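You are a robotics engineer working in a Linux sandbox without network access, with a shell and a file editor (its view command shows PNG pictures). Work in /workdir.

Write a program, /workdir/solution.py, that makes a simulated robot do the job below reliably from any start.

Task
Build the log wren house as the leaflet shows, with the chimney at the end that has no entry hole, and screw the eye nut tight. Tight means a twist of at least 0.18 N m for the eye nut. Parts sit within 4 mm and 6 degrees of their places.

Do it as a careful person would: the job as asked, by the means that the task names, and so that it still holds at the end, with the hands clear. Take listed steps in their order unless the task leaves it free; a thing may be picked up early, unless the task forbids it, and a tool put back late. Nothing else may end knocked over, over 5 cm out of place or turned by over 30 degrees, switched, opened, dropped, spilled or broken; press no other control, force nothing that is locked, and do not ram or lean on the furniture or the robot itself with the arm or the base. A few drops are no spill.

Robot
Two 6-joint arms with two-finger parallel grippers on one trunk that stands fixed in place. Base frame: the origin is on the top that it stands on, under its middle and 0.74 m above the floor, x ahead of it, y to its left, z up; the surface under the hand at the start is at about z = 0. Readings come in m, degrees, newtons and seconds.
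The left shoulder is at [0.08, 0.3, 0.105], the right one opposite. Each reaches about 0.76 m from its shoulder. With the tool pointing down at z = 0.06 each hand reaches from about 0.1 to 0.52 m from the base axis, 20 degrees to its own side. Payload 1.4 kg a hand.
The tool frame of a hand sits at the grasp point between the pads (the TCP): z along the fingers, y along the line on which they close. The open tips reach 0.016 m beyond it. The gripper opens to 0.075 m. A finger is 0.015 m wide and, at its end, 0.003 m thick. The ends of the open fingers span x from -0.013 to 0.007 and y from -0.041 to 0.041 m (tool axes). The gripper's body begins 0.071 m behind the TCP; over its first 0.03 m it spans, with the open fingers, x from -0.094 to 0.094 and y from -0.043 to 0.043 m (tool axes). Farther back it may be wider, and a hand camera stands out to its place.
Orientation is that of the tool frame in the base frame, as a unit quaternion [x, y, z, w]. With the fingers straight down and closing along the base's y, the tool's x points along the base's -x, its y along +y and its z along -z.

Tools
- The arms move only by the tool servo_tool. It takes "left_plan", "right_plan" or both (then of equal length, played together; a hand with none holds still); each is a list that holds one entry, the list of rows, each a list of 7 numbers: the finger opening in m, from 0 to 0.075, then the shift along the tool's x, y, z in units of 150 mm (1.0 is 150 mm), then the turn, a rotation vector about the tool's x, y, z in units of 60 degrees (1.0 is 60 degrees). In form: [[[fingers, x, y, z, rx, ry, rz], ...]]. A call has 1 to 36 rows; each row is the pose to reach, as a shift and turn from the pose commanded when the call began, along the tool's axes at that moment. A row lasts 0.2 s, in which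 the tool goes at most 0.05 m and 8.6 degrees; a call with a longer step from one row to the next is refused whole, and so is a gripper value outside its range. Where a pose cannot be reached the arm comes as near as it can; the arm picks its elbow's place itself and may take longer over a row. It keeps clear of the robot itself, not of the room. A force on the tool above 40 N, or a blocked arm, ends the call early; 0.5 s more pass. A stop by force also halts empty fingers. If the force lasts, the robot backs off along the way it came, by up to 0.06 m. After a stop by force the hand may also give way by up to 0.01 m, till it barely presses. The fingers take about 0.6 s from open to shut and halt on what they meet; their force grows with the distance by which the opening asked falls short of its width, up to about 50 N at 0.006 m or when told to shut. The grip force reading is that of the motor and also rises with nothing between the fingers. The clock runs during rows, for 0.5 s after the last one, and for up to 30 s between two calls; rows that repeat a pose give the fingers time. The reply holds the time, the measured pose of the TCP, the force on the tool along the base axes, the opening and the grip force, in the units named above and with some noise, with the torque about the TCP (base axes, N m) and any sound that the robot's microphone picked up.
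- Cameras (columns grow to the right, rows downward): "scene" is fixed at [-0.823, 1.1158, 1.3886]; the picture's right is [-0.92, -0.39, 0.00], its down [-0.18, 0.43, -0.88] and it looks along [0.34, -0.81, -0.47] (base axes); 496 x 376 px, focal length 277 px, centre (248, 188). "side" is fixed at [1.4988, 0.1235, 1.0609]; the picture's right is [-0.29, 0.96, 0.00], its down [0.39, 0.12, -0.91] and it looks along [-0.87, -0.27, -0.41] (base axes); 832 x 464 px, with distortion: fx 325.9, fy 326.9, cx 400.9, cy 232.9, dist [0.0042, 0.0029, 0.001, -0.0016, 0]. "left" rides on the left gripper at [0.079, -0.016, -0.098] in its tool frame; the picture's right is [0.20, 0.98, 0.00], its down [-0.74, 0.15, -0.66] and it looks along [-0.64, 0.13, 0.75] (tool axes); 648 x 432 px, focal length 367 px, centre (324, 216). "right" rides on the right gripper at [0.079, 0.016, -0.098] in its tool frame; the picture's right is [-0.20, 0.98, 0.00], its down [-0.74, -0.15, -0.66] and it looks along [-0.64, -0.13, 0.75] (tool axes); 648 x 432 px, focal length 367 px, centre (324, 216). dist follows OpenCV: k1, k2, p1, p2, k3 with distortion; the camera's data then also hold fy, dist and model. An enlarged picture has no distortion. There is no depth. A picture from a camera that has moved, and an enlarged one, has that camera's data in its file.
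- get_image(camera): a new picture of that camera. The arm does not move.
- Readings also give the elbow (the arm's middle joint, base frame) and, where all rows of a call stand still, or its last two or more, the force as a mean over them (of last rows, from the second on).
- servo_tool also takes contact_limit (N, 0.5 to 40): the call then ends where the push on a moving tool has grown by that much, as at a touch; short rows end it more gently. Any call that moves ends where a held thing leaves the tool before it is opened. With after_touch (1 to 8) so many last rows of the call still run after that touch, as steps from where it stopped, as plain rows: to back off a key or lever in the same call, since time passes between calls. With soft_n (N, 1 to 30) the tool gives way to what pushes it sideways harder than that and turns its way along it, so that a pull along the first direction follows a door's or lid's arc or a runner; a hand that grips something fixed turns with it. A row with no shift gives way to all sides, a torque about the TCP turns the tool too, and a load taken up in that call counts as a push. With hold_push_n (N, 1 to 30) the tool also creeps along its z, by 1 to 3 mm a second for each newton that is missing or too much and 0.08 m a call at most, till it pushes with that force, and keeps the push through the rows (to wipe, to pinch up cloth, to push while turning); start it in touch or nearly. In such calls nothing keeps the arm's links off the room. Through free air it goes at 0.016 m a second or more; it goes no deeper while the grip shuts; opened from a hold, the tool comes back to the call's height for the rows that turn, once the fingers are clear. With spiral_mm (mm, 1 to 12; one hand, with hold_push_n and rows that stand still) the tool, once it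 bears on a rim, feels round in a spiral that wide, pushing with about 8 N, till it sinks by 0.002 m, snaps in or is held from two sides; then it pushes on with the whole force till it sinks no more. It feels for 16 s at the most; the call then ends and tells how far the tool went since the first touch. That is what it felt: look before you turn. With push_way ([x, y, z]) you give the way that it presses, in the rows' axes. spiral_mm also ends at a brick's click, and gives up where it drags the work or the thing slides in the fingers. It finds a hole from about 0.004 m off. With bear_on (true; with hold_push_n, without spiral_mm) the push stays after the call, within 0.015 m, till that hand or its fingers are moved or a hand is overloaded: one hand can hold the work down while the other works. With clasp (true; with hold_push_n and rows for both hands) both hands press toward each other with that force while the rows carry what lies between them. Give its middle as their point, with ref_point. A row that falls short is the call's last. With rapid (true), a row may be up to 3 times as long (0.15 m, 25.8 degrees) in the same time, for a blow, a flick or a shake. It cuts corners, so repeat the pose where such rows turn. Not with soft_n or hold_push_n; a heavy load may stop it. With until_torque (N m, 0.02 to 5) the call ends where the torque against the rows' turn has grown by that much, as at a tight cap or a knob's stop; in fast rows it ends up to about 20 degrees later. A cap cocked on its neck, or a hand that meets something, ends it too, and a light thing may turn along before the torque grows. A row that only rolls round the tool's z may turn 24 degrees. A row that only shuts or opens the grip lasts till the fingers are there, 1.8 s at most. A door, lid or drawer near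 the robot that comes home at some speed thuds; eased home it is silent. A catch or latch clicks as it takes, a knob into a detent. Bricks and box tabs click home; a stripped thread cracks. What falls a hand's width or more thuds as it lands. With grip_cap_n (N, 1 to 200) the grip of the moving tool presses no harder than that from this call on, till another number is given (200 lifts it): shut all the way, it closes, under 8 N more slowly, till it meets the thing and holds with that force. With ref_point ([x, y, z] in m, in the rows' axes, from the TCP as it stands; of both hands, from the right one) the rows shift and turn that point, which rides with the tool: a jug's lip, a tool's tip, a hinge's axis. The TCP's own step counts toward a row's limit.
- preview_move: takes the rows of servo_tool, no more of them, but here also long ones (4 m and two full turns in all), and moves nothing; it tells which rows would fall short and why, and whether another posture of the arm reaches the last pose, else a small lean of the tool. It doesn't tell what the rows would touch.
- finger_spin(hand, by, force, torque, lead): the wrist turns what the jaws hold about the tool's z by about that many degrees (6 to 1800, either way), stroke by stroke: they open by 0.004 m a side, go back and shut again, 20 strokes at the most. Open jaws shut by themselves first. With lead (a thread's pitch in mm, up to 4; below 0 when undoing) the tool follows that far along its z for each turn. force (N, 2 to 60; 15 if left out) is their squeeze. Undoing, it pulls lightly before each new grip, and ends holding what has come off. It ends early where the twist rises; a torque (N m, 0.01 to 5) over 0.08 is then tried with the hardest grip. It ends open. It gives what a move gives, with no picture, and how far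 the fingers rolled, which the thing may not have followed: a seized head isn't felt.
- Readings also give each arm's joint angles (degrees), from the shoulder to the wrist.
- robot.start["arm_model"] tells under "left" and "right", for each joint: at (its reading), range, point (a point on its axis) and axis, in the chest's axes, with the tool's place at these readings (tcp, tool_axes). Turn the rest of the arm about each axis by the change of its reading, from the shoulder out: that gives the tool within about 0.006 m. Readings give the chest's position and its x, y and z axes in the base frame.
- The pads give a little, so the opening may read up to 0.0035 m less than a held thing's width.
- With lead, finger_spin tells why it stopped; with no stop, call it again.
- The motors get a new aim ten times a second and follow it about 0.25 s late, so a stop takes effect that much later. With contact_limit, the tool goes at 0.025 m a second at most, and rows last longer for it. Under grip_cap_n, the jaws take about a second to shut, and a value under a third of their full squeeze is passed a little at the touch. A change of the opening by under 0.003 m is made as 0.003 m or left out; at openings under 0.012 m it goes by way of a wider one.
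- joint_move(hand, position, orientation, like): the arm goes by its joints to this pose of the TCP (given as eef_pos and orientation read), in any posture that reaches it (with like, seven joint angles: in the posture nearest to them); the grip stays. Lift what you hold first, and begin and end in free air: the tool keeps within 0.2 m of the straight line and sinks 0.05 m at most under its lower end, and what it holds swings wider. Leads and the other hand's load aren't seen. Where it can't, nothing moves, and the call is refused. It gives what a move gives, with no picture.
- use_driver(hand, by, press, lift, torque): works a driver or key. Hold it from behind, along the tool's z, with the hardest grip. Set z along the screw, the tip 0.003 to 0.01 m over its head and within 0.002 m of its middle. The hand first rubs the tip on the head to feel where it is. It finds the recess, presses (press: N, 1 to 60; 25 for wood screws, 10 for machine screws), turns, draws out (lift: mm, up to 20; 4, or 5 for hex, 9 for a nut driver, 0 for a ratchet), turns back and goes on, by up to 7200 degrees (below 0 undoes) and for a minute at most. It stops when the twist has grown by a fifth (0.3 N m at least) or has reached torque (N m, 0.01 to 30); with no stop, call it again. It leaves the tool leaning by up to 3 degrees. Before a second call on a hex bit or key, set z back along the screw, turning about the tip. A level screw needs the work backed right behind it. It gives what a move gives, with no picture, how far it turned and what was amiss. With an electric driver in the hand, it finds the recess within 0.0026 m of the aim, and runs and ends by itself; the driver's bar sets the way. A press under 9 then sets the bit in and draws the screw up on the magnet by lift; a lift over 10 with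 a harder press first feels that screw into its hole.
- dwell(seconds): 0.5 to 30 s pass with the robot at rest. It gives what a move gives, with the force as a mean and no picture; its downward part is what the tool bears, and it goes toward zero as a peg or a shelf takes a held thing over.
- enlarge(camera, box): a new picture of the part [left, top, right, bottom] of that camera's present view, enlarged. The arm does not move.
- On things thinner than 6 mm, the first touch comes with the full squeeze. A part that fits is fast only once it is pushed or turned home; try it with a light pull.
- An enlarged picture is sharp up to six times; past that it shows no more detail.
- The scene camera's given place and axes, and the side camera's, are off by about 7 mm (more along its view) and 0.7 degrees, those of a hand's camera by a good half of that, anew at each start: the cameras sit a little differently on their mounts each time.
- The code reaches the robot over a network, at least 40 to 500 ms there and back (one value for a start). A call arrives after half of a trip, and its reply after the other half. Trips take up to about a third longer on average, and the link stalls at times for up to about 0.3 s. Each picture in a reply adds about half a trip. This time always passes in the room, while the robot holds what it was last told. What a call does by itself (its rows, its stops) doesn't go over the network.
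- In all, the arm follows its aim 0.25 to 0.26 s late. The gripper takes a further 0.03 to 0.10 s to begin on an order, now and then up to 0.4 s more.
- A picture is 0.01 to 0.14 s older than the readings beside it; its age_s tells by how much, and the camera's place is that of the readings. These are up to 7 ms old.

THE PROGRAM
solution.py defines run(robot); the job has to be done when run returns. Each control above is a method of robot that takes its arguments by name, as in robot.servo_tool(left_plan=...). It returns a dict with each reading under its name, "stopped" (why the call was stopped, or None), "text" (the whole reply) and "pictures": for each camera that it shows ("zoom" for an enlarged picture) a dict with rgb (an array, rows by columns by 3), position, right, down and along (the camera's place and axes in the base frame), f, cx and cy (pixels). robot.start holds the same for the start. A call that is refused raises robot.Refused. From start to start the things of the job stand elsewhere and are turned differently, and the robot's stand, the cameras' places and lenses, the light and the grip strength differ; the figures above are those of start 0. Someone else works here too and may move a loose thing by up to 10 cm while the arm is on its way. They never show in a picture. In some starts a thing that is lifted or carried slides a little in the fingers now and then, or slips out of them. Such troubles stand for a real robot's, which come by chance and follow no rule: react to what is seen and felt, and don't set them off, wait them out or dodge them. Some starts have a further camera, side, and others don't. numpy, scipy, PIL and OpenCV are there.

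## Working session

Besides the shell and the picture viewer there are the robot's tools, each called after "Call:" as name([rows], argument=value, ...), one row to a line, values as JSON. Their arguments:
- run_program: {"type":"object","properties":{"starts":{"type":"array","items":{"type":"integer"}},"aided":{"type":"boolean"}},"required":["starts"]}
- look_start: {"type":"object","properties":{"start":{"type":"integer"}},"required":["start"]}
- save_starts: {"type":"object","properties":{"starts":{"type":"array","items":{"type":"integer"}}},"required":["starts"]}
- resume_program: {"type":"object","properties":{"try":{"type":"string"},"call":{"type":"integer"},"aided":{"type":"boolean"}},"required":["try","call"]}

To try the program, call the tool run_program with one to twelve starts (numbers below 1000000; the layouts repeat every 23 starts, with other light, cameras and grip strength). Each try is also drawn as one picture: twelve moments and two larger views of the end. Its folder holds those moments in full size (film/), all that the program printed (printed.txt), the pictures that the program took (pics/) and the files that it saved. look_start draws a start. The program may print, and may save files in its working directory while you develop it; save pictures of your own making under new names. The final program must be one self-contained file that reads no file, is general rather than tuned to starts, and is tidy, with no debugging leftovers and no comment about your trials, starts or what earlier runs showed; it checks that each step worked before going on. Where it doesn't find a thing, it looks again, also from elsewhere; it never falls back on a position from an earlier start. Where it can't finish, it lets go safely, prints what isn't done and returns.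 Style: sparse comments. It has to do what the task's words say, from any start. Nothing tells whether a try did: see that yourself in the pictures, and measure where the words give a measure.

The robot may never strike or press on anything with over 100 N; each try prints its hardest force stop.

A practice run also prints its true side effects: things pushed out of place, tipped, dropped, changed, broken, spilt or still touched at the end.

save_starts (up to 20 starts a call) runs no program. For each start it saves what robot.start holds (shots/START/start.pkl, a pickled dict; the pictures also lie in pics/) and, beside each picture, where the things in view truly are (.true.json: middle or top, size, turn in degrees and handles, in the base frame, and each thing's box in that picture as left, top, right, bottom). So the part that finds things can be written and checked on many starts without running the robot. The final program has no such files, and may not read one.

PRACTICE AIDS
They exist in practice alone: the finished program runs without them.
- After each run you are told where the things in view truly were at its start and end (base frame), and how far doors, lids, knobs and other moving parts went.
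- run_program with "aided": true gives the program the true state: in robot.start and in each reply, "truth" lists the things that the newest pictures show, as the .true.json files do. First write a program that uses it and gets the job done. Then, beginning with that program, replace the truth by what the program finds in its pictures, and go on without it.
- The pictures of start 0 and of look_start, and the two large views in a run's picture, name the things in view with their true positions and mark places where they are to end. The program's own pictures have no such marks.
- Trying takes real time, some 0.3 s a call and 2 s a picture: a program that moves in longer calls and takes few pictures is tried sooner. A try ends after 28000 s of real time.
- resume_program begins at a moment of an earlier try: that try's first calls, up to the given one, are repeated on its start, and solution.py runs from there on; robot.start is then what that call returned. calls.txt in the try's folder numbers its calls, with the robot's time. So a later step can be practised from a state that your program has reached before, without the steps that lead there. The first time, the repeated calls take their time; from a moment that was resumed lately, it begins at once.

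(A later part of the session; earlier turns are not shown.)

```bash
cd /workdir; cat src/a_geo.py src/b_shapes.py
```

```text
"""Builds the log wren house with two arms, guided by their hand cameras."""
import contextlib
import copy
import itertools
import math
from collections import Counter
from functools import partial

import cv2
import numpy as np
from scipy.linalg import block_diag
from scipy.spatial import ConvexHull
from scipy.spatial.transform import Rotation

MM = 0.001
DEG = math.pi / 180
EX, EY, EZ = np.eye(3)
DOWN = np.diag([-1.0, 1.0, -1.0])


# ---------------------------------------------------------------- geometry

def rot(v):
    return cv2.Rodrigues(np.array(v, float))[0]


def rotvec(R):
    return Rotation.from_matrix(R[:3, :3]).as_rotvec()


def about(axis, angle):
    """Rotation about a coordinate axis, for one angle or a stack of them."""
    c, s = np.cos(angle), np.sin(angle)
    R, i, j = np.zeros(np.shape(angle) + (3, 3)), (axis + 1) % 3, (axis + 2) % 3
    R[..., axis, axis], R[..., i, i], R[..., j, j], R[..., j, i], R[..., i, j] = 1, c, c, s, -s
    return R


def frame(R=np.eye(3), t=(0, 0, 0)):
    T = np.zeros(np.broadcast_shapes(np.shape(R)[:-2], np.shape(t)[:-1]) + (4, 4))
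    T[..., :3, :3], T[..., :3, 3], T[..., 3, 3] = R, t, 1
    return T


def shift(*t):
    return frame(t=t if len(t) == 3 else t[0])


def turn(v):
    return frame(rot(v))


def inv(T):
    return frame(T[:3, :3].T, -T[:3, :3].T @ T[:3, 3])


def put(T, points):
    """Points moved by a pose; a stack of poses gives a stack of results."""
    t = T[..., :3, 3] if np.ndim(points) == 1 or T.ndim == 2 else T[..., None, :3, 3]
    return np.asarray(points) @ np.swapaxes(T[..., :3, :3], -1, -2) + t


def unit(v):
    v = np.asarray(v, float)
    return v / np.maximum(np.linalg.norm(v, axis=-1, keepdims=True), 1e-12)


def norm(v):
    return np.linalg.norm(v, axis=-1)


def cross(a, b):
    return np.stack([a[..., 1] * b[..., 2] - a[..., 2] * b[..., 1],
                     a[..., 2] * b[..., 0] - a[..., 0] * b[..., 2],
                     a[..., 0] * b[..., 1] - a[..., 1] * b[..., 0]], -1)


def wrap(a, period=2 * math.pi):
    return (a + period / 2) % period - period / 2


def yaw_of(T):
    return math.atan2(T[1, 0], T[0, 0])


def flat(x, y, yaw, z=0.0):
    return frame(about(2, yaw), np.stack(np.broadcast_arrays(x, y, z), -1))


def blend(A, B, t):
    R = rot(t * rotvec(B[:3, :3] @ A[:3, :3].T)) @ A[:3, :3]
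    return frame(R, A[:3, 3] + t * (B[:3, 3] - A[:3, 3]))


def gap(A, B):
    return norm(A[:3, 3] - B[:3, 3]), norm(rotvec(A[:3, :3] @ B[:3, :3].T))


def twists(T):
    """Base-frame twists of small shifts along and turns about the axes of T."""
    R = T[:3, :3]
    return np.block([[R, cross(T[:3, 3], R.T).T], [np.zeros((3, 3)), R]])


# ---------------------------------------------------------------- kinematics

UPPER, FORE, FORE_UP, WRIST = 0.264, 0.245, 0.060, 0.074
TCP_FROM_WRIST = np.array([0.044, 0.0, 0.1662])
TOOL_AHEAD = np.array([[0, 0, 1], [0, 1, 0], [-1, 0, 0]], float)


def joint_limits(side):
    base = (-173, 148) if side > 0 else (-148, 173)
    return np.array([base, (-88, 118), (2, 175), (-88, 88), (-88, 88), (-118, 118)]).T * DEG


def forward(side, q):
    """Tool pose, and a point and the axis of each joint."""
    q = np.moveaxis(q, -1, 0)
    R1 = about(2, q[0])
    R3 = R1 @ about(1, q[1] + q[2] - math.pi / 2)
    R4 = R3 @ about(1, q[3])
    R5 = R4 @ about(2, q[4])
    R = R5 @ about(0, q[5]) @ TOOL_AHEAD
    p1 = R1[..., 2] * 0.105 + (0.06, 0.3 * side, 0)
    p2 = p1 + R1[..., 0] * 0.02
    p3 = p2 + UPPER * (R1 @ about(1, q[1]))[..., 2]
    p4 = p3 + R3 @ (FORE, 0, FORE_UP)
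    p5 = p4 + WRIST * R4[..., 0]
    axes = np.stack([R1[..., 2], R1[..., 1], R1[..., 1], R1[..., 1], R4[..., 2], R5[..., 0]], -2)
    return frame(R, p5 + R @ TCP_FROM_WRIST), np.stack([p1, p2, p3, p4, p5, p5], -2), axes


def inverse(side, T):
    """Joint angles for one tool pose or a stack of them; NaN where out of reach."""
    R = T[..., :3, :3]
    w = T[..., :3, 3] - R @ TCP_FROM_WRIST - (0.06, 0.3 * side, 0.105)
    q1 = np.arctan2(w[..., 1], w[..., 0])
    c, s = np.cos(q1), np.sin(q1)
    out = R[..., 0, 2] * c + R[..., 1, 2] * s
    across = R[..., 1, :] * c[..., None] - R[..., 0, :] * s[..., None]
    pitch = wrap(np.arctan2(-R[..., 2, 2], out) - 1) + 1
    q5 = np.arcsin(np.clip(across[..., 2], -1, 1))
    q6 = np.arctan2(across[..., 0], across[..., 1])
    r = np.hypot(w[..., 0], w[..., 1]) - 0.02 - WRIST * np.cos(pitch)
    z = w[..., 2] + WRIST * np.sin(pitch)
    d, fore = np.hypot(r, z), math.hypot(FORE, FORE_UP)
    with np.errstate(invalid="ignore"):
        q2 = np.arctan2(r, z) - np.arccos((UPPER ** 2 + d * d - fore ** 2) / (2 * UPPER * d))
        q3 = np.arccos((d * d - UPPER ** 2 - fore ** 2) / (2 * UPPER * fore)) + math.atan2(FORE_UP, FORE)
    return np.stack([q1, q2, q3, pitch - q2 - q3 + math.pi / 2, q5, q6], -1)


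def leeway(side, q):
    """Angle left to the nearest joint limit; the elbow is kept off its straight line."""
    low, high = joint_limits(side)
    low[2] = 24 * DEG
    return np.nan_to_num(np.minimum(q - low, high - q).min(-1), nan=-1.0)


# ---------------------------------------------------------------- shapes of the parts

class Shape:
    """Convex pieces and marked lines (mm), sampled along their edges."""

    def __init__(self, pieces, marks=(), step=2.0):
        self.pieces = [np.array(p, float) * MM for p in pieces]
        self.planes, edges = [], []
        for k, V in enumerate(self.pieces):
            hull = ConvexHull(V)
            eq = hull.equations
            self.planes.append(eq[np.unique(eq.round(5) + 0.0, axis=0, return_index=True)[1]])
            for i, corners in enumerate(hull.simplices):
                for n, j in enumerate(hull.neighbors[i]):
                    if j > i and eq[i, :3] @ eq[j, :3] < 0.99999:
                        edges.append((*V[np.delete(corners, n)], eq[i, :3], eq[j, :3], k))
        for line, normal in marks:
            line = np.array(line, float) * MM
            edges += [(a, b, unit(normal), unit(normal), -1) for a, b in zip(line, line[1:])]
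        a, b, n1, n2, owner = map(np.array, zip(*edges))
        count = np.ceil(norm(b - a) / (step * MM) - 1e-6).astype(int)
        e = np.repeat(np.arange(len(a)), count)
        t = np.concatenate([(np.arange(n) + 0.5) / n for n in count])
        points = a[e] + t[:, None] * (b - a)[e]
        keep = np.ones(len(e), bool)
        for k, planes in enumerate(self.planes):
            buried = (points @ planes[:, :3].T + planes[:, 3]).max(1) < 2e-5
            keep &= ~buried | (owner[e] == k) | (owner[e] < 0)
        e = e[keep]
        self.points, self.along, self.n1, self.n2 = points[keep], unit(b - a)[e], n1[e], n2[e]
        self.crease = ((n1 * n2).sum(1) < 0.55)[e] | (owner[e] < 0)
        self.length = (norm(b - a) / count)[e]
        self.corners = np.vstack(self.pieces)
        self.low, self.high = self.corners.min(0), self.corners.max(0)
        self.middle = (self.low + self.high) / 2
        self.radius, self.long = norm(self.corners - self.middle).max(), np.eye(3)[np.argmax(self.high - self.low)]
        self.balls = self.points[np.unique((self.points / (9 * MM)).round(), axis=0, return_index=True)[1]]
        self.bounds = np.c_[np.r_[np.eye(3), -np.eye(3)], np.r_[-self.high, self.low]]
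        random = np.random.default_rng(0)
        run = np.cumsum(self.length * (self.points[:, 2] < 0.08))
        some = np.searchsorted(run, (np.arange(64) + random.random(64)) / 64 * run[-1])
        self.centres = np.array([p.mean(0) for p in self.pieces])
        centres = self.centres[np.maximum(owner[e][some], 0)]
        skin, outward = self.points[some], unit(self.n1 + self.n2)[some]
        core = skin - 1.2 * MM * outward + (centres - skin) * 0.7 * random.random((64, 1)) ** 3
        self.probes = np.r_[core, skin + 7 * MM * outward]

    def outlined(self, sight, i=slice(None)):
        """Which edge points show as lines from these directions."""
        f1, f2 = (sight * self.n1[i]).sum(-1), (sight * self.n2[i]).sum(-1)
        return (f1 * f2 < 0) | (self.crease[i] & (np.minimum(f1, f2) > 0.12))

    def distance(self, points, within):
        """Lower bound of each point's distance, tight for those within the given ones; negative inside."""
        d = np.abs(points - self.middle) - (self.high - self.low) / 2
        d = norm(np.maximum(d, 0)) + np.minimum(d.max(-1), 0)
        near = d < within
        if near.any():
            exact = np.min([(points[near] @ p[:, :3].T + p[:, 3]).max(-1) for p in self.planes], axis=0)
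            d[near] = np.maximum(d[near], exact)
        return d


def box(x, y, z):
    spans = [(-v / 2, v / 2) if np.isscalar(v) else v for v in (x, y, z)]
    return np.array(list(itertools.product(*spans)), float)


def circle(radius, n=16):
    t = np.arange(n + 1) * 2 * math.pi / n
    return radius * np.c_[np.cos(t), np.sin(t)]


def prism(outline, axis, *levels):
    return np.vstack([np.insert(np.array(outline, float), axis, v, axis=1) for v in levels])


def lathe(*rings):
    return np.vstack([prism(circle(r)[:-1], 2, z) for r, z in rings])


def square(side):
    return side / 2 * np.array([(-1, -1), (1, -1), (1, 1), (-1, 1), (-1, -1)])


DIM = dict(
    log_l=80, log_w=10.35, log_h=10.55, log_e=2.42, notch_c=55, notch_w=22.5, floor=5.35,
    base_x=84.65, base_y=84.55, base_z=14.9, sill_z=16.6, sill_c=55, rod_r=2.8, rod_z=180, washer=8,
    cleat_l=59.4, cleat_w=13.7, cleat_z=7.5, cleat_x=85.9, cleat_y=85.9,
    gable_l=79.6, gable_t=10.25, eave=12.4, apex=68.25, gable_n=5.5, gable_c=55, gable_w=22.5,
    peg_s=59.2, peg_r=3.05, peg_l=11.2, entry_z=30.7, entry_r=13.9,
    roof_l=90, roof_w=52.55, roof_t=5.6, handle_l=79.4, handle_w=13.5, handle_z=21.5, handle_y=0,
    hole_c=55.1, hole_y=0, hole_r=3.9,
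    ridge_l=92.7, ridge_w=20.6, ridge_h=19.1, ridge_v=12.6, ridge_f=18.3, ridge_r=3.7, stub_x=58, stub_w=9.7,
    stub_z=31, chimney_w=24.3, chimney_h=33.3, flue=11.2,
    collar_r=10.5, collar_h=10.9, ring_z=26.45, ring_r=13.45, wire=3.1,
    fz0=14, fz1=-12.4, fz2=-38, fz3=-54.6, fx0=6.3, fx4=6.6, fb0=-4.3, fb1=-30.3, fb2=-50, fi0=-0.4, fi4=3.6,
    fo0=2.9, fo1=7.5, fo2=18.1, fo3=25)


def log_pieces(d, bottom=None):
    def outline(z):
        y = d["log_w"] * np.maximum(1 - np.abs(z / d["log_h"]) ** d["log_e"], 0) ** (1 / d["log_e"])
        return np.r_[np.c_[y, z], np.c_[-y, z]]
    half = np.r_[0.45 * d["floor"], d["floor"], d["log_h"] * np.array([0.68, 0.82, 0.92, 0.98, 1.0])]
    z = np.r_[0.0, half, -half] if bottom is None else np.r_[half, bottom]
    full, band = outline(z), outline(z[np.abs(z) <= d["floor"]])
    inner, outer = d["notch_c"] - d["notch_w"] / 2, d["notch_c"] + d["notch_w"] / 2
    pieces, marks, w = [prism(full, 0, -inner, inner)], [], outline(half[1:2])[0, 0]
    for s in (1, -1):
        pieces += [prism(band, 0, s * inner, s * outer), prism(full, 0, s * outer, s * d["log_l"])]
        for x, up in itertools.product((inner, outer), (1, -1) if bottom is None else (1,)):
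            marks.append(([(s * x, -w, up * d["floor"]), (s * x, w, up * d["floor"])], EZ * up))
    return pieces, marks


def base_pieces(d):
    pieces = [box(2 * d["base_x"], 2 * d["base_y"], (0, d["base_z"])),
              lathe((d["rod_r"], d["base_z"]), (d["rod_r"], d["rod_z"] - 1.5), (d["rod_r"] - 1, d["rod_z"]))]
    marks = [(prism(circle(d["washer"]), 2, d["base_z"] + 1), EZ)]
    for s in (1, -1):
        at = np.array([0, s * d["sill_c"], d["sill_z"]])
        sill, lines = log_pieces(d, bottom=d["base_z"] - d["sill_z"])
        pieces += [p + at for p in sill]
        marks += [(line + at, normal) for line, normal in lines]
    return pieces, marks


def plate_pieces(d):
    return base_pieces(d)[0][:1] + cleat_pieces(d)[0], []


def cleat_pieces(d):
    out, z = np.array([0, d["cleat_w"]]), (0, d["cleat_z"])
    return [p for s in (1, -1) for p in (box(s * (d["cleat_x"] + out), d["cleat_l"], z),
                                         box(d["cleat_l"], s * (d["cleat_y"] + out), z))], []


def gable_pieces(d, entry):
    end, n, t = d["gable_l"], d["gable_n"], d["gable_t"]
    inner, outer = d["gable_c"] - d["gable_w"] / 2, d["gable_c"] + d["gable_w"] / 2
    slope = math.atan2(d["apex"] - d["eave"], end)
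    pieces = [prism([(-end, n), (end, n), (end, d["eave"]), (0, d["apex"]), (-end, d["eave"])], 1, -t, t),
              box(2 * inner, 2 * t, (0, n))]
    marks = []
    for s in (1, -1):
        peg = lathe((d["peg_r"], 0), (d["peg_r"], d["peg_l"] - 0.8), (d["peg_r"] - 0.8, d["peg_l"]))
        pieces += [box((s * outer, s * end), 2 * t, (0, n)),
                   (peg + EX * s * d["peg_s"]) @ rot(EY * s * slope).T + EZ * d["apex"]]
        if entry:
            marks.append((prism(circle(d["entry_r"], 24) + (0, d["entry_z"]), 1, s * t), EY * s))
    return pieces, marks


def roof_pieces(d):
    w, z = d["handle_w"] / 2, d["handle_z"]
    section = np.array([(s * y, h) for s in (1, -1) for y, h in ((w, d["roof_t"]), (w, z - 2), (w - 2, z))])
    handle = prism(section + (d["handle_y"], 0), 0, -d["handle_l"] / 2, d["handle_l"] / 2)
    holes = [(prism(circle(d["hole_r"]) + (s * d["hole_c"], d["hole_y"]), 2, d["roof_t"]), EZ) for s in (1, -1)]
    return [box(2 * d["roof_l"], 2 * d["roof_w"], (0, d["roof_t"])), handle], holes


def ridge_pieces(d):
    w, h = d["ridge_w"], d["ridge_h"]
    halves = [prism([(0, d["ridge_v"]), (s * d["ridge_f"], 0), (s * w, 0), (s * w, h), (0, h)],
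                    0, -d["ridge_l"], d["ridge_l"]) for s in (1, -1)]
    stub = box(d["stub_w"], d["stub_w"], (h, d["stub_z"])) + EX * d["stub_x"]
    return halves + [stub], [(prism(circle(d["ridge_r"]), 2, h), EZ)]


def chimney_pieces(d):
    w, h = d["chimney_w"], d["chimney_h"]
    return [box(w, w, (0, h))], [(prism(square(d["flue"]), 2, z), EZ * s) for z, s in ((0, -1), (h, 1))]


def nut_pieces(d):
    r, h = d["collar_r"], d["collar_h"]
    wire = circle(d["wire"], 12)[:-1]
    hoops = [np.c_[c * (d["ring_r"] + wire[:, 0]), wire[:, 1], d["ring_z"] + s * (d["ring_r"] + wire[:, 0])]
             for c, s in circle(1)]
    collar = lathe((r - 0.8, 0), (r, 0.8), (r, h - 0.8), (r - 0.8, h))
    return [collar] + [np.r_[a, b] for a, b in zip(hoops, hoops[1:])], [(prism(circle(3.3), 2, 0), -EZ)]


def finger_pieces(d, side):
    def section(z, back, outer):
        t = (d["fz0"] - z) / 78
        front, inner = d["fx0"] + t * (d["fx4"] - d["fx0"]), d["fi0"] + t * (d["fi4"] - d["fi0"])
        return box((back, front), (side * inner, side * outer), (z, z))
    levels = [section(d["fz0"], d["fb0"], d["fo0"]), section(d["fz1"], d["fb1"], d["fo1"]),
              section(d["fz2"], d["fb2"], d["fo2"]), section(d["fz3"], -94, d["fo3"]), section(-62, -94, d["fo3"])]
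    return [np.r_[a, b] for a, b in zip(levels, levels[1:])], []


def robot_pieces(d):
    mast = [lathe((24, 0), (24, 700)), lathe((58, 0), (58, 22))]
    return mast + [box((-40, 48), (s * 205, s * 395), (0, 5)) + EX * 60 for s in (1, -1)], []


def leaflet_pieces(d, back):
    return [prism([(0, 0), (back, 0), (160, 261), (160, 262)], 1, -210, 210)], []


def unseen_pieces(d):
    """Where things may stand before the table has been looked at."""
    return [box((0, 750), 940, (0, 60)), box((260, 360), 100, (0, 185)), box((570, 800), 600, (0, 270))], []


BUILD = dict(leaflet=lambda d: leaflet_pieces(d, 1), easel=lambda d: leaflet_pieces(d, 300),
             board=lambda d: (roof_pieces(d)[0][:1], []), unseen=unseen_pieces, palm=lambda d: ([box((-95, 10), 128, (-86, -61))], []), stand=robot_pieces,
             finger1=lambda d: finger_pieces(d, 1), finger2=lambda d: finger_pieces(d, -1),
             log=log_pieces, base=base_pieces, plate=plate_pieces, cleats=cleat_pieces, roof=roof_pieces, ridge=ridge_pieces,
             plain=lambda d: gable_pieces(d, False), entry=lambda d: gable_pieces(d, True),
             chimney=chimney_pieces, nut=nut_pieces, site=lambda d: ([box(186, 194, (-10, 170))], []))
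SHAPES = {kind: Shape(*build(DIM), step=1.0 if kind in ("nut", "chimney") else 2.0)
          for kind, build in BUILD.items()}


def finger_balls():
    balls = []
    for z in (14.2, 10, 5, 0, -6, -12, -19, -27, -37, -50):
        back, inner, outer = (np.interp(z, (-55, -38, -12, 14), v) for v in (
            (-94, -52, -30.5, -4.5), (3, 2, 1, 0), (25, 18, 7.5, 3)))
        r = (outer - inner) / 2 + 0.3
        count = int((7 - back) / max(5, 1.6 * r)) + 1
        balls += [(x, (inner + outer) / 2, z, r) for x in np.linspace(back + r, 7 - r, count)]
    return np.array(balls + [(x, 13, -59, 14) for x in np.linspace(-87, -5, 6)]) * MM


FINGER_BALLS = finger_balls()
PALM_BALLS = np.array([(x, y, -76, 16) for x in np.linspace(-85, -3, 6) for y in (-31, -10, 10, 31)]) * MM
WRIST_BALLS = np.array([(-44, 0, z, 31) for z in (-100, -130, -160, -185)] + [(-80, 0, -95, 19), (85, -16, -108, 17)]
                       + [(x, -0.15 * x - 3, 0.1 * x - 118, 7) for x in range(-8, 70, 12)]) * MM


def hand_balls(opening):
    finger = FINGER_BALLS + (0, opening / 2, 0, 0)
    return np.r_[finger, finger * (1, -1, 1, 1), PALM_BALLS]


def guard_gap(side, T, points):
    """How far the hand is from where the robot's own guard halts it before the trunk, a shoulder or its upper arm."""
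    shoulder, elbow = points[:, 1], points[:, 2]
    fixed = np.array([(0, 0, 50), (0, 0, 90), (60, -300 * side, 50), (60, -300 * side, 105)]) * MM
    core = [shoulder - 0.05 * EZ] + [shoulder + t * (elbow - shoulder) for t in (0, 0.15, 0.3, 0.45)]
    core = (np.stack(np.broadcast_arrays(*core, *fixed), 1) - T[:, None, :3, 3]) @ T[:, :3, :3] / MM
    boxes = ((-81, -61, -200), (5, 61, -47)), ((-5, -43, -60), (5, 43, 11))
    gaps = [norm(core - np.clip(core, *b)) for b in boxes] + [norm(core - (81, -16 * side, -108)) - 17]
    return (np.min(gaps, axis=0) - (50, 54, 53, 45, 50, 57, 42, 66, 75)).min(1) * MM


def arm_balls(side, T, points, axes):
    """Centres and radii of balls that cover an arm behind its fingers."""
    shoulder, elbow, wrist, hand = (points[..., k, :] for k in (1, 2, 3, 4))
    motor = hand + 0.062 * axes[..., 4, :]
    links = [(motor, 0.04), (motor + 0.3 * (wrist - hand), 0.042), (wrist, 0.043), (elbow, 0.06)]
    links += [(elbow + t * (wrist - elbow), 0.044) for t in (0.2, 0.4, 0.6, 0.8)]
    links += [(shoulder + t * (elbow - shoulder), 0.05) for t in (0.3, 0.55, 0.8)]
    centres = np.concatenate([put(T, WRIST_BALLS[:, :3] * (1, side, 1)), np.stack([c for c, _ in links], -2)], -2)
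    return centres, np.r_[WRIST_BALLS[:, 3], [r for _, r in links]]
```

```bash
cd /workdir; cat src/f_survey.py
```

```text
# ---------------------------------------------------------------- getting to know the table

OUTLOOKS = np.array([(-23, 11, 79, 75, -36, -101), (-20, -13, 98, 83, -28, -80), (-13, -30, 123, 64, -43, -102),
                     (-61, -29, 117, 53, 18, 112), (-5, 14, 75, 68, 26, 101), (26, 13, 86, 42, -49, -109),
                     (-7, -24, 102, 79, -6, -77), (22, -18, 103, 81, -22, -101)]) * DEG
KIT = ["leaflet"] + ["roof"] * 2 + ["plain"] * 2 + ["ridge"] + ["log"] * 12 + ["chimney", "nut"]


class Survey(Eyes):
    def __init__(self, robot):
        super().__init__(robot)
        self.built, self.missing, self.ready, self.shaken, self.doubt = [], [], False, False, 0

    def adjust(self, views, bodies, reaches):
        """Fits the bodies and both arms' errors to many views at once."""
        fingers = [Finger(side, sign) for side in self.arms for sign in (1, -1)]
        free = [a.model.var for a in self.arms.values()] + [v.stances[v.side].slack for v in views]
        edges = fit(views, bodies + fingers, free + [b.var for b in bodies],
                    [b for b in self.bodies if b not in bodies], reaches)
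        return {b: support(edges, b) for b in bodies}

    def sight_fingers(self, arm, views):
        """Finds how a camera sits on its hand, from several first guesses."""
        var, fingers, tries = arm.model.var, [Finger(arm.side, 1), Finger(arm.side, -1)], []
        for offset in [np.zeros(3), *box(7, 7, 10)]:
            var.x = var.mean + np.r_[np.zeros(18), offset * MM, np.zeros(3)]
            tries.append((agreement(fit(views, fingers, [var], reaches=(4, 2, 0.8))), var.x))
            if tries[-1][0] > 0.72:
                break
        var.x = max(tries, key=lambda t: t[0])[1]
        note("log", "fingers", np.array([t[0] for t in tries]), var.x[18:21] * 1e3)

    def sight_base(self, view, spread):
        """Finds the base in one view, and turns that view's joints until it shows where it is believed to be."""
        clues, base = Clues([view], self.table, [], "wood"), self.base
        score, seen, T = 0, None, base.pose
        for attempt in range(24):
            if attempt % 3 == 1:
                poses = base.pose @ flat(*self.random.normal(size=(3, 600)) * [[spread], [spread], [0.04]])
                T = clues.climb(SHAPES["plate"], poses, np.array([1, 1, 0, 0.3, 0.3, 0.6]), (6, 5, 4, 3, 2), self.random, 12)[0]
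            elif attempt:
                T = seen.pose @ nudge(self.random.normal(size=6) * np.r_[[6 * MM] * 3, [2 * DEG] * 3])
            guess = Body("base", T)
            guess.loosen(6, 2)
            found = agreement(fit([view], [guess], [guess.var], reaches=(10, 6, 3, 1.5)))
            if found > score or seen is None:
                score, seen = found, guess
            if score > 0.78:
                break
        note("log", "sight", attempt, score, (seen.pose[:3, 3] - base.pose[:3, 3]) * 1e3, rotvec(seen.pose) / DEG)
        if score < 0.6:
            return False
        wanted, slack = base.pose @ inv(seen.pose) @ view.camera()[0], view.stances[view.side].slack
        for _ in range(4):
            C, links = view.camera()
            step = wanted @ inv(C)
            slack.x = slack.x + np.linalg.solve(links[slack], np.r_[step[:3, 3], rotvec(step)])
        return True

    def calibrate(self, views):
        """Learns both arms' errors from their own fingers and from the base."""
        for arm in self.arms.values():
            self.sight_fingers(arm, [v for v in views if v.side == arm.side][:3])
        self.table = Table(views)
        self.base = Body("base", flat(0.32, 0, 0))
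        self.base.loosen([40, 40, 0.01], [0.01, 0.01, 1])
        used = []
        for view in views * 2:
            if view not in used and self.sight_base(view, 0.015 if used else 0.035):
                used.append(view)
                self.adjust(used, [self.base], (5, 2))
        return len({v.side for v in used}) == 2

    def seeing(self, views, body, most=6):
        """The views that show the body best."""
        points = put(body.pose, np.split(body.shape.probes, 2)[0])

        def worth(view):
            uv, local = view.project(view.camera()[0], points)
            seen = view.within(uv, 4) & ~Blockers(view, []).hide(points)
            return seen.mean() / norm(local).mean()
        return [view for w, view in sorted(((worth(v), v) for v in views), key=lambda p: -p[0])[:most] if w > 0.2]

    def settle(self, views, body, twins=True):
        """Fits a part that lies on the table or, if it is askew, on other things."""
        shape, at = body.shape, shift(put(body.pose, body.shape.middle))
        steps = self.random.normal(size=(10 * (shape.radius < 0.05), 6)) * np.repeat((4 * MM, 16 * DEG), 3)
        jolts = [at @ nudge(step * (1 if body.askew else (1, 1, 0, 0, 0, 1))) @ inv(at) @ body.pose for step in steps]
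        twins = TWINS.get(body.kind, []) + [EX * a * DEG for a in (45, -45) if body.askew and body.kind == "log"] if twins else []
        return self.refit(self.seeing(views, body), body, partial(Body.slide, shift_mm=5), jolts, twins)

    def on_table(self, clues, kind, usual=False):
        """The best fit of a part that lies on the table, with its score; in its usual way only, if so told."""
        rests = RESTS[kind][:1 if usual else None]
        tries, tried = [(0, None)], {rest: [] for rest in rests}
        for rest in rests * (3 if SHAPES[kind].radius > 0.05 else 5):
            T = clues.guess(kind, rest, self.random, tried[rest])
            if T is not None:
                tried[rest].append(T)
                tries.append(self.settle(clues.views, Body(kind, T), twins=not usual or kind != "log"))
            if tries[-1][0] > (0.62 if usual else GOOD):
                break
        return max(tries, key=lambda t: t[0])

    def on_others(self, views, kind, spot):
        """The same for a part that lies on other things near a spot."""
        tries = [(0, None)]
        for T in Heap(views, self.table, self.standing(), kind, spot, self.random).guesses():
            score, body = self.settle(views, Body(kind, T, askew=True))
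            note("log", "  heap", kind, score, body.pose[:3, 3] * 1e3, self.play_round(body) * 1e3)
            if (-6 if score < 0.68 else -15) * MM < self.play_round(body) < 4 * MM:
                tries.append((score - 0.03, body))
        return max(tries, key=lambda t: t[0])

    def play_round(self, body):
        """The gap between a part and whatever is nearest to it; negative if they overlap."""
        gaps = [a.shape.distance(put(inv(a.pose) @ b.pose, np.r_[b.shape.points, b.shape.centres]), 0.01).min()
                for other in self.standing() if other is not body for a, b in ((body, other), (other, body))]
        return min(*gaps, 2 * put(body.pose, body.shape.corners)[:, 2].min())

    def find(self, body):
        if body.kind in ("log", "chimney") and body.pose[2, 2] < 0:
            body.set(turned(body.pose, body.shape, EX * math.pi))
        note("log", "FOUND" if self.ready else "  guess", body.kind, body.askew, body.pose[:3, 3] * 1e3, rotvec(body.pose) / DEG)
        self.bodies.append(body)
        self.missing.remove(body.kind)

    def loose(self):
        return [b for b in self.standing() if b.kind in RESTS and b.kind != "leaflet" and b not in self.built]

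    def marks(self):
        return [self.cleats, self.base, *self.built]

    def lose(self, body):
        """Counts a part as missing; if it was over the house, that may have been hit."""
        if body in self.bodies:
            note("log", "LOST", body.kind, body.pose[:3, 3] * 1e3)
            self.bodies.remove(body)
            self.missing.append(body.kind)
            self.lead = put(body.pose, body.shape.middle)
            self.shaken |= bool(self.built) and self.lead[2] > 0.03 and norm((self.lead - self.base.pose[:3, 3])[:2]) < 0.2

    def review(self, arm):
        """Takes a picture and refits the loose parts in it; those that have gone count as missing."""
        view = self.shoot(arm, self.stances(0.5))
        shown, slack = [b for b in self.loose() if self.seeing([view], b)], view.stances[arm.side].slack
        known = shown + self.marks()
        rest = [b for b in self.bodies if b not in known]
        fit([view], known, [slack], rest, (9, 4))
        for body in shown:
            body.slide(3)
        edges = fit([view], known, [slack] + [b.var for b in shown], rest, (5, 2.5, 1.2))
        note("measure", self, [view], shown, [], {b: support(edges, b) for b in shown})
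        arm.slack = slack.x
        for body in shown:
            if refuted(edges, body):
                self.lose(body)
        return view, {b: support(edges, b) for b in shown}

    def glance(self, points, reach=(0.2, 0.3), rise=(50, 85), unlike=()):
        """A new view of the points by a free hand, if one can be had."""
        last = unlike[-1].side if unlike else 0
        for arm in sorted(self.arms.values(), key=lambda a: a.side * (0.1 * last - points[:, 1].mean())):
            if arm.held is None and any(self.face(arm, points, np.add(reach, more), rise, unlike=unlike) for more in (0, 0.1)):
                return [self.review(arm)[0]]
        return []

    def scan(self, views, enough):
        """Finds those missing parts that the views show well enough, lying in their usual way."""
        clues = {}
        for kind in list(self.missing):
            if COLOUR[kind] not in clues:
                clues = {COLOUR[kind]: Clues(views, self.table, self.bodies, COLOUR[kind])}
            score, body = self.on_table(clues[COLOUR[kind]], kind, usual=True)
            if score > enough:
                self.find(body)
                clues[COLOUR[kind]].explain(body)

    def seek(self, views, kind, spot):
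        """Looks in the last views for a part that lies in any way; a doubtful find is checked in new views."""
        score, body = self.on_table(Clues(views[-4:], self.table, self.bodies, COLOUR[kind]), kind)
        if score > 0.5 and self.play_round(body) < -6 * MM:
            score = 0
        if score < GOOD and len(views) > 2 and kind != "leaflet":
            score, body = max((score, body), self.on_others(views[-4:], kind, spot), key=lambda t: t[0])
        note("log", "  seek", kind, score)
        if 0.5 < score < GOOD and len(views) > 2:
            for _ in range(2):
                near = 0.14 + min(body.shape.radius, 0.1) / 2
                views += self.glance(put(body.pose, body.shape.balls), (near, near + 0.08), (40, 85), views[-2:])
            score, body = self.settle(views[-3:], body)
            note("log", "  check", kind, score, body.pose[:3, 3] * 1e3)
            score += 0.13 + 0.01 * self.doubt
        if score > GOOD:
            self.find(body)

    def search(self):
        """Looks over the table, outward from where a part was last seen, until no part is missing."""
        near = self.lead = (self.base.pose[:3, 3] if self.lead is None else self.lead) * (1, 1, 0)
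        spots = np.array(list(itertools.product((0.1, 0.25, 0.42, 0.58), (-0.36, -0.2, 0, 0.2, 0.36), [0.0])))
        patch, views = np.insert(np.r_[circle(0.05, 6), circle(0.1, 12)], 2, 0.02, axis=1), []
        mixed = "plain" in self.missing and "entry" in self.missing
        for k, spot in enumerate([near] * 5 + list(spots[np.argsort(norm(spots - near))])):
            if not self.missing:
                break
            views += self.glance(spot + patch + EZ * self.height_at(spot), rise=(45, 85), unlike=views[-3:])
            note("search", self, views[-4:])
            for kind in list(self.missing) if k and views else ():
                self.seek(views, kind, spot)
        self.lead = None
        if self.missing:
            self.doubt += 2
        elif mixed:
            self.tell_gables(views)

    def height_at(self, spot):
        """How high the house stands near a spot."""
        return max([0.0] + [b.pose[2, 3] for b in self.built if norm((b.pose[:3, 3] - spot)[:2]) < 0.1])

    def holed(self, views, gable):
        """How many more views show an entry hole in a gable than a plain face."""
        rings, votes = np.concatenate([circle(r)[:-1] for r in (5, 10, 18, 20)]) + (0, DIM["entry_z"]), 0
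        for view in views:
            sight = put(inv(gable.pose), view.camera()[0][:3, 3])
            points = put(gable.pose, prism(rings, 1, np.sign(sight[1]) * (DIM["gable_t"] + 0.5)) * MM)
            uv = view.project(view.camera()[0], points)[0]
            if abs(unit(sight)[1]) > 0.3 and view.within(uv).all() and not Blockers(view, self.bodies).hide(points).any():
                bright = np.log(view.sample(uv[None])[0, :, 0] + 8.0).reshape(2, -1)
                inner, outer = np.abs(bright - np.median(bright[1])).mean(1)
                votes += 1 if inner > outer + 0.02 else -1
        return votes

    def tell_gables(self, views):
        gables = [b for b in self.bodies if b.kind in ("plain", "entry")]
        for gable in gables * 3:
            evidence = [self.holed(views, b) for b in gables]
            note("log", "holes", evidence)
            if abs(evidence[0] - evidence[1]) > 1:
                break
            views = views + self.glance(put(gable.pose, box(20, 26, (20, 40)) * MM), rise=(25, 50), unlike=views[-2:])
        for k, kind in zip(np.argsort(evidence), ("plain", "entry")):
            gables[k].kind, gables[k].shape = kind, SHAPES[kind]

    def outlook(self):
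        """Views of the whole table, from high enough to clear whatever stands on it."""
        views = []
        for arm in self.arms.values():
            for q in OUTLOOKS * (arm.side, 1, 1, 1, arm.side, arm.side):
                self.travel(arm, q, OPEN)
                views.append(self.shoot(arm, self.stances()))
        return views

    def chart(self, views):
        """Calibrates the arms and finds the parts in the views of the outlook."""
        if not self.calibrate([views[k + first] for k in (0, 2, 1, 3) for first in (0, len(OUTLOOKS))]):
            raise Setback("the base was not found")
        self.table.find_sides(views)
        self.cleats = Body("cleats", self.base.pose)
        self.cleats.slide(2)
        self.bodies, self.missing = [self.base, self.cleats], list(KIT)
        self.scan(views, 0.5)
        scores = self.adjust(views, list(self.bodies), (3, 1.2))
        note("log", "adjusted", np.array(list(scores.values())))
        for body in self.loose():
            if scores[body] < 0.62:
                self.lose(body)
        self.scan(views, 0.62)
        for arm in self.arms.values():
            arm.model.var.commit()
        self.cleats.set(self.cleats.pose)
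        self.base.loosen([0.6, 0.6, 0.01], [0.01, 0.01, 0.25])

    def survey(self):
        self.bodies, self.fixtures[1:], self.lead = [], [Body("unseen", np.eye(4))], None
        for arm in self.arms.values():
            arm.model = ArmModel(arm.side)
        views = self.outlook()
        note("views", self, views)
        self.chart(views)
        self.search()
        if self.missing:
            raise Setback("not found: " + ", ".join(self.missing))
        self.fixtures[1:] = [Body("easel", b.pose) for b in self.bodies if b.kind == "leaflet"]
        self.tell_gables(views)
        self.ready = True
```

```bash
cd /workdir; cat src/c_vision.py
```

```text
# ---------------------------------------------------------------- poses as unknowns

class Var:
    """Unknown numbers with a Gaussian prior."""

    def __init__(self, sigma, mean=None):
        self.info = np.diag(np.array(sigma, float) ** -2)
        self.mean = np.zeros(len(sigma)) if mean is None else np.array(mean, float)
        self.x, self.covariance = self.mean.copy(), np.linalg.inv(self.info)

    def commit(self):
        self.mean, self.info = self.x.copy(), np.linalg.inv(self.covariance)


def nudge(x):
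    return frame(rot(x[3:]), x[:3])


def turned(T, shape, angles):
    """The pose T of a shape, turned about its middle."""
    return T @ shift(shape.middle) @ turn(angles) @ shift(-shape.middle)


class ArmModel:
    """How the true hand and its camera differ from the readings: joint zeros, sag, foot and mount."""
    UNITS = np.r_[[DEG] * 12, [MM] * 3, [DEG] * 3, [MM] * 3, [DEG] * 3]
    USUAL = np.r_[0, 0.5, 0, 1, 0, 0, 0, 0.9, 0.7, 2.9, 3.7, 0, 7, 0, -1, 0, -1, 0, np.zeros(6)]
    SPREAD = np.r_[0.8, 0.7, 0.5, 2, 1.7, 3.5, 0.01, 0.4, 0.4, 0.8, 0.8, 0.01, 12, 8, 2, 0.3, 0.5, 0.01,
                   4, 4, 4, 0.3, 0.3, 0.3]

    def __init__(self, side):
        self.side, self.foot = side, shift(0.06, 0.3 * side, 0)
        right, along = unit([0.2030 * side, 0.9792, 0]), unit([-0.6430, 0.1333 * side, 0.7542])
        self.camera = frame(np.c_[right, np.cross(along, right), along], (0.0786, -0.0163 * side, -0.098))
        self.var = Var(self.SPREAD * self.UNITS, self.USUAL * self.UNITS)
        # With the fingers down, the grasp point is read to within a few millimetres.
        for x, y in ((0.25, 0.1), (0.42, 0.1), (0.25, 0.4), (0.42, 0.4)):
            T = frame(DOWN, (x, y * side, 0.06))
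            J = Stance(self, inverse(side, T), 0).state()[1][self.var]
            J = (J[:3] + np.cross(J[3:].T, T[:3, 3]).T) / (np.array([[4], [7], [2.5]]) * MM)
            self.var.info += J.T @ J

    def bend(self, q):
        """Each joint's lever under the hand's weight, and its error."""
        T, points, axes = forward(self.side, q)
        lever = -cross(axes, put(T, (-0.03, 0, -0.09))[..., None, :] - points)[..., 2]
        return lever, np.array([0, 0, 0, 0.1, 0.09, 0]) * DEG * np.tanh(lever / 0.013)

    def stand(self):
        return self.foot @ nudge(self.var.x[12:18]) @ inv(self.foot)

    def error(self, q):
        lever, play = self.bend(q)
        return self.var.x[:6] + self.var.x[6:12] * lever + play

    def chain(self, q, error=None):
        B = self.stand()
        T, points, axes = forward(self.side, q + (self.error(q) if error is None else error))
        return B @ T, put(B, points), axes @ B[:3, :3].T

    def joints(self, T):
        """Readings at which the true tool stands at T."""
        q = inverse(self.side, inv(self.stand()) @ T)
        return q - self.error(q - self.var.x[:6])

    def eye(self):
        return self.camera @ nudge(self.var.x[18:])


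class Stance:
    """One arm at rest at given readings."""

    def __init__(self, model, q, opening, slack=0.1):
        self.model, self.q, self.opening = model, q, opening
        self.slack = Var(np.array([1, 0.7, 0.7, 1, 1, 1]) * slack * DEG)
        self.lever, self.play = model.bend(q)

    def chain(self):
        x = self.model.var.x
        return self.model.chain(self.q, x[:6] + x[6:12] * self.lever + self.play + self.slack.x)

    def state(self):
        T, points, axes = self.chain()
        J = np.r_[cross(points, axes).T, axes.T]
        return T, {self.model.var: np.c_[J, J * self.lever, twists(self.model.foot), np.zeros((6, 6))], self.slack: J}

    def camera(self):
        T, links = self.state()
        T = T @ self.model.eye()
        links[self.model.var][:, 18:] = twists(T)
        return T, links


class Body:
    """A part; its pose is given in the base frame, or in the tool frame of the arm that holds it."""

    def __init__(self, kind, pose, holder=None, askew=False):
        self.kind, self.shape, self.holder, self.askew, self.aim = kind, SHAPES[kind], holder, askew, None
        self.set(pose)

    def set(self, pose, shift_mm=0.01, turn_deg=0.01):
        self.origin = pose.copy()
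        self.var = Var(np.r_[np.ones(3) * shift_mm * MM, np.ones(3) * turn_deg * DEG])

    def loosen(self, shift_mm, turn_deg):
        self.set(self.pose, shift_mm, turn_deg)

    def slide(self, shift_mm):
        """Lets it shift and turn on the table; one that is askew may also rise and tilt."""
        turn_deg = shift_mm * MM / self.shape.radius / DEG
        wobble = dict(nut=2, plain=0.7, entry=0.7, roof=0.5).get(self.kind, 0.3)
        rise, tilt = (0.7 * shift_mm, turn_deg) if self.askew else (0.3, wobble)
        self.loosen([shift_mm, shift_mm, rise], [tilt, tilt, turn_deg])
        R = block_diag(self.origin[:3, :3], self.origin[:3, :3])
        self.var.info = R.T @ self.var.info @ R

    def follow(self, seen):
        """From now on expects it where the last fit has shifted and turned it on the level, if it was seen."""
        R = block_diag(self.origin[:3, :3], self.origin[:3, :3])
        if seen:
            self.var.mean = R.T @ (R @ self.var.x * (1, 1, 0, 0, 0, 1))
        else:
            self.var.x = self.var.mean.copy()

    def pinch(self, shift_mm, turn_deg):
        """Lets it slide and turn between the pads of a hand."""
        self.loosen([shift_mm, 0.8, shift_mm], [0.6, turn_deg, 1.0])
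        R = block_diag(self.origin[:3, :3], self.origin[:3, :3])
        self.var.info = R.T @ self.var.info @ R

    @property
    def pose(self):
        return self.origin @ nudge(self.var.x)

    def distance_to(self, pose):
        """How far its corners would go, at the most."""
        return norm(put(pose, self.shape.corners) - put(self.pose, self.shape.corners)).max()

    def state(self, stances):
        T, links = (np.eye(4), {}) if self.holder is None else stances[self.holder].state()
        T = T @ self.pose
        return T, {**links, self.var: twists(T)}


class Finger(Body):
    def __init__(self, holder, sign):
        super().__init__("finger1" if sign > 0 else "finger2", np.eye(4), holder)
        self.sign = sign

    def state(self, stances):
        T, links = stances[self.holder].state()
        return T @ shift(0, self.sign * stances[self.holder].opening / 2, 0), links


# ---------------------------------------------------------------- fitting edges

class View:
    """A hand camera's picture, with the stances of both arms."""

    def __init__(self, picture, side, stances):
        picture = picture or dict(rgb=None, f=366.9, cx=324, cy=216)
        self.rgb, self.side, self.stances = picture["rgb"], side, stances
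        self.f, self.centre = picture["f"], np.array([picture["cx"], picture["cy"]]) - 0.5
        self.size = np.array((648, 432) if self.rgb is None else self.rgb.shape[1::-1])

    def camera(self):
        return self.stances[self.side].camera()

    def project(self, C, points):
        local = (points - C[:3, 3]) @ C[:3, :3]
        depth = np.where(local[..., 2:] > 0.01, local[..., 2:], np.nan)
        return np.nan_to_num(local[..., :2] / depth * self.f + self.centre, nan=-1e4), local

    def within(self, uv, margin=2):
        return ((uv > margin) & (uv < self.size - 1 - margin)).all(-1)

    def sample(self, uv):
        return cv2.remap(self.rgb, uv.astype(np.float32), None, cv2.INTER_LINEAR, borderMode=cv2.BORDER_REPLICATE)


def tones(rgb):
    """Colours in which a step of brightness and one of hue count about alike."""
    return np.log(rgb + 12) @ np.array([[0.3, 2.5, 0], [0.55, -2.5, 1.2], [0.15, 0, -1.2]], np.float32)


def pierces(planes, points, eye, grow):
    """Which of the sight lines from the points to the eye pass through a convex piece."""
    a = points @ planes[:, :3].T + planes[:, 3] - grow
    b = planes[:, :3] @ eye + planes[:, 3] - grow
    t = a / np.where(np.abs(a - b) < 1e-12, 1e-12, a - b)
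    enter = np.where(a > 0, np.where(b > 0, 2.0, t), 0.0).max(1)
    leave = np.where((a <= 0) & (b > 0), t, 1.0).min(1)
    return enter < leave


class Blockers:
    """What may hide an edge in a view: the bodies, both hands and the other arm."""

    def __init__(self, view, bodies):
        self.eye = view.camera()[0][:3, 3]
        solids = [(b.shape, b.state(view.stances)[0], -0.15 * MM) for b in bodies]
        balls = [(0.06, 0.3 * side, z, 0.05) for side in (1, -1) for z in (0.04, 0.11)]
        for side, stance in view.stances.items():
            T, points, axes = stance.chain()
            solids.append((SHAPES["palm"], T, 0.0))
            if not any(isinstance(b, Finger) for b in bodies):
                solids += [(f.shape, f.state(view.stances)[0], 1.2 * MM) for f in (Finger(side, 1), Finger(side, -1))]
            balls += list(np.column_stack(arm_balls(side, T, points, axes))[-4 if side == view.side else 0:])
        self.centres, self.radii = np.array(balls)[:, :3], np.array(balls)[:, 3]
        solids.append((SHAPES["stand"], np.eye(4), 0.0))
        self.solids = [(shape, inv(T), grow) for shape, T, grow in solids]

    def hide(self, points):
        ray = points - self.eye
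        to_ball = self.centres - self.eye
        t = np.clip(ray @ to_ball.T / (ray * ray).sum(1, keepdims=True), 0, 1)
        out = (norm(t[..., None] * ray[:, None] - to_ball) < self.radii + 3 * MM).any(1)
        for shape, Ti, grow in self.solids:
            p, e = put(Ti, points), put(Ti, self.eye)
            near = np.flatnonzero(pierces(shape.bounds, p, e, max(grow, 0)) & ~out)
            for planes in shape.planes:
                if len(near):
                    hit = pierces(planes, p[near], e, grow)
                    out[near[hit]] = True
                    near = near[~hit]
        return out


class Edges:
    """The visible edge points of one body in one view, and the picture's edges near them."""

    def __init__(self, view, body, blockers, reach, limit=400):
        self.view, self.body = view, body
        shape, T, C = body.shape, body.state(view.stances)[0], view.camera()[0]
        sight = unit(put(inv(T), C[:3, 3]) - shape.points)
        i = np.flatnonzero(shape.outlined(sight))
        world = put(T, shape.points[i])
        uv, local = view.project(C, world)
        ok = view.within(uv, 4)
        if ok.any():
            ok[ok] = ~blockers.hide(world[ok])
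        i, uv, local = i[ok], uv[ok], local[ok]
        d = shape.along[i] @ (C[:3, :3].T @ T[:3, :3]).T
        tangent = d[:, :2] - local[:, :2] * d[:, 2:] / local[:, 2:]
        pixels = norm(tangent) * shape.length[i] * view.f / local[:, 2]
        share = np.minimum(pixels / max(4.0, pixels.sum() / limit), 1) * (norm(tangent) > 0.15)
        ok = np.diff(np.floor(np.r_[0, np.cumsum(share)] + 1e-6)) > 0
        self.index, self.uv, self.tangent = i[ok], uv[ok], unit(tangent[ok])
        self.points, self.count = shape.points[self.index], int(ok.sum())
        self.normal = self.tangent[:, ::-1] * (1, -1)
        if self.count:
            self.scale = view.f / np.median(local[ok, 2])
            self.reach = int(np.clip(reach * self.scale, 3, 60))
            self.search()

    def search(self):
        steps = np.arange(-self.reach - 4, self.reach + 5)
        grid = self.uv[:, None] + steps[None, :, None] * self.normal[:, None]
        rgb = np.mean([self.view.sample(grid + k * self.tangent[:, None]) for k in (-2, -1, 0, 1, 2)], axis=0)
        colour = tones(rgb)
        slope = (colour[:, 2:] - colour[:, :-2]) / 2
        size = norm(slope)
        sharp = norm(slope[:, 3:-3] - 0.35 * (slope[:, 6:] + slope[:, :-6]))
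        left, mid, right = size[:, 2:-4], size[:, 3:-3], size[:, 4:-2]
        peak = (mid >= left) & (mid > right) & self.view.within(grid[:, 4:-4], 1)
        strength = np.where(peak, np.minimum(sharp, mid), 0)
        best = np.argsort(-strength, axis=1)[:, :5]
        place = steps[4:-4] + 0.5 * (left - right) / np.minimum(left - 2 * mid + right, -1e-9)
        self.found = np.take_along_axis(place, best, 1)
        strength = np.take_along_axis(strength, best, 1)
        self.weight = strength ** 2 / (strength ** 2 + 0.03 ** 2)
        self.weight *= np.sqrt(strength / np.maximum(strength[:, :1], 1e-6))

    def linear(self, T, C):
        """Each point's present offset along its normal (pixels) and its gradient by the body's twist."""
        world = put(T, self.points)
        uv, local = self.view.project(C, world)
        g = np.c_[self.normal, -(self.normal * local[:, :2]).sum(1) / local[:, 2]] * self.view.f / local[:, 2:]
        g = g @ C[:3, :3].T
        return ((uv - self.uv) * self.normal).sum(1), np.c_[g, cross(world, g)]

    def match(self, offset, sigma):
        miss = self.found - offset[:, None]
        w = self.weight * np.exp(-0.5 * (miss / sigma) ** 2)
        total = w.sum(1)
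        return (w * miss).sum(1) / np.maximum(total, 1e-9), total / (total + 0.15)

    def agreement(self, sigma=1.2):
        offset = self.linear(self.body.state(self.view.stances)[0], self.view.camera()[0])[0]
        return (self.weight * np.exp(-0.5 * ((self.found - offset[:, None]) / sigma) ** 2)).max(1)


def linearise(edges, columns, size):
    cameras, out = {}, []
    for e in edges:
        if e.view not in cameras:
            cameras[e.view] = e.view.camera()
        C, moves_camera = cameras[e.view]
        T, moves_body = e.body.state(e.view.stances)
        A = np.zeros((6, size))
        for links, sign in ((moves_body, 1), (moves_camera, -1)):
            for var, J in links.items():
                if var in columns:
                    A[:, columns[var]] += sign * J
        out.append((e, *e.linear(T, C), A))
    return out


def fit(views, bodies, free, others=(), reaches=(3.0, 1.2)):
    """Moves the free unknowns until the bodies' edges lie on those of the pictures."""
    ends = np.cumsum([len(v.x) for v in free])
    columns = {v: slice(end - len(v.x), end) for v, end in zip(free, ends)}
    prior, mean = block_diag(*[v.info for v in free]), np.concatenate([v.mean for v in free])
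    edges = []
    for reach in reaches:
        edges = []
        for view in views:
            blockers = Blockers(view, [*bodies, *others])
            edges += [e for e in (Edges(view, b, blockers, reach * MM) for b in bodies) if e.count > 3]
        for part in (0.5, 0.4, 0.3, 0.22, 0.15, 0.1, 0.07, 0.0):
            x = np.concatenate([v.x for v in free])
            H, g = prior.copy(), prior @ (mean - x)
            for e, offset, J, A in linearise(edges, columns, ends[-1]):
                sigma = max(0.8, 0.2 * MM * e.scale, part * e.reach)
                miss, w = e.match(offset, sigma)
                w = w / (2 * max(1.0, 0.5 * sigma)) ** 2
                used = np.flatnonzero(A.any(0))
                A = A[:, used]
                H[np.ix_(used, used)] += A.T @ ((J.T * w) @ J) @ A
                g[used] += A.T @ (J.T @ (w * miss))
            step = np.linalg.solve(H, g)
            for v in free:
                v.x = v.x + step[columns[v]]
    covariance = np.linalg.inv(H)
    for v in free:
        v.covariance = covariance[columns[v], columns[v]]
    return edges


def agreement(edges, body=None):
    """The share of a body's outline, or of all, that the pictures bear out."""
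    return np.concatenate([e.agreement() for e in edges if body in (e.body, None)] + [np.zeros(12)]).mean()


def shows(edges, body):
    """Whether enough of a body's outline is in sight to judge it."""
    return sum(e.count for e in edges if e.body is body) > 50


def refuted(edges, body, limit=0.3):
    return shows(edges, body) and agreement(edges, body) < limit


def support(edges, body):
    """Like the agreement, but the short edges of a long part count as much as the long ones."""
    own = [e for e in edges if e.body is body]
    if not own:
        return 0.0
    agreed = np.concatenate([e.agreement() for e in own])
    lengthwise = np.concatenate([np.abs(body.shape.along[e.index] @ body.shape.long) > 0.7 for e in own])
    return math.sqrt(np.prod([agreed[group].sum() / (group.sum() + 5) for group in (lengthwise, ~lengthwise)]))


def slipped(views, body, others, reach):
    """The other pose along the body's length at which its short edges show best."""
    steps, scores = np.linspace(-reach, reach, 81), 0.0
    for view in views:
        e, T = Edges(view, body, Blockers(view, [body, *others]), reach), body.state(view.stances)[0]
        if e.count:
            offset, J = e.linear(T, view.camera()[0])
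            miss = e.found - (offset + steps[:, None] * (J[:, :3] @ T[:3, :3] @ body.shape.long))[..., None]
            scores += (e.weight * np.exp(-0.5 * (miss / max(1.5, MM * e.scale)) ** 2)).max(2).sum(1)
    return body.pose @ shift(steps[np.argmax(scores * (np.abs(steps) > 4 * MM))] * body.shape.long)
```

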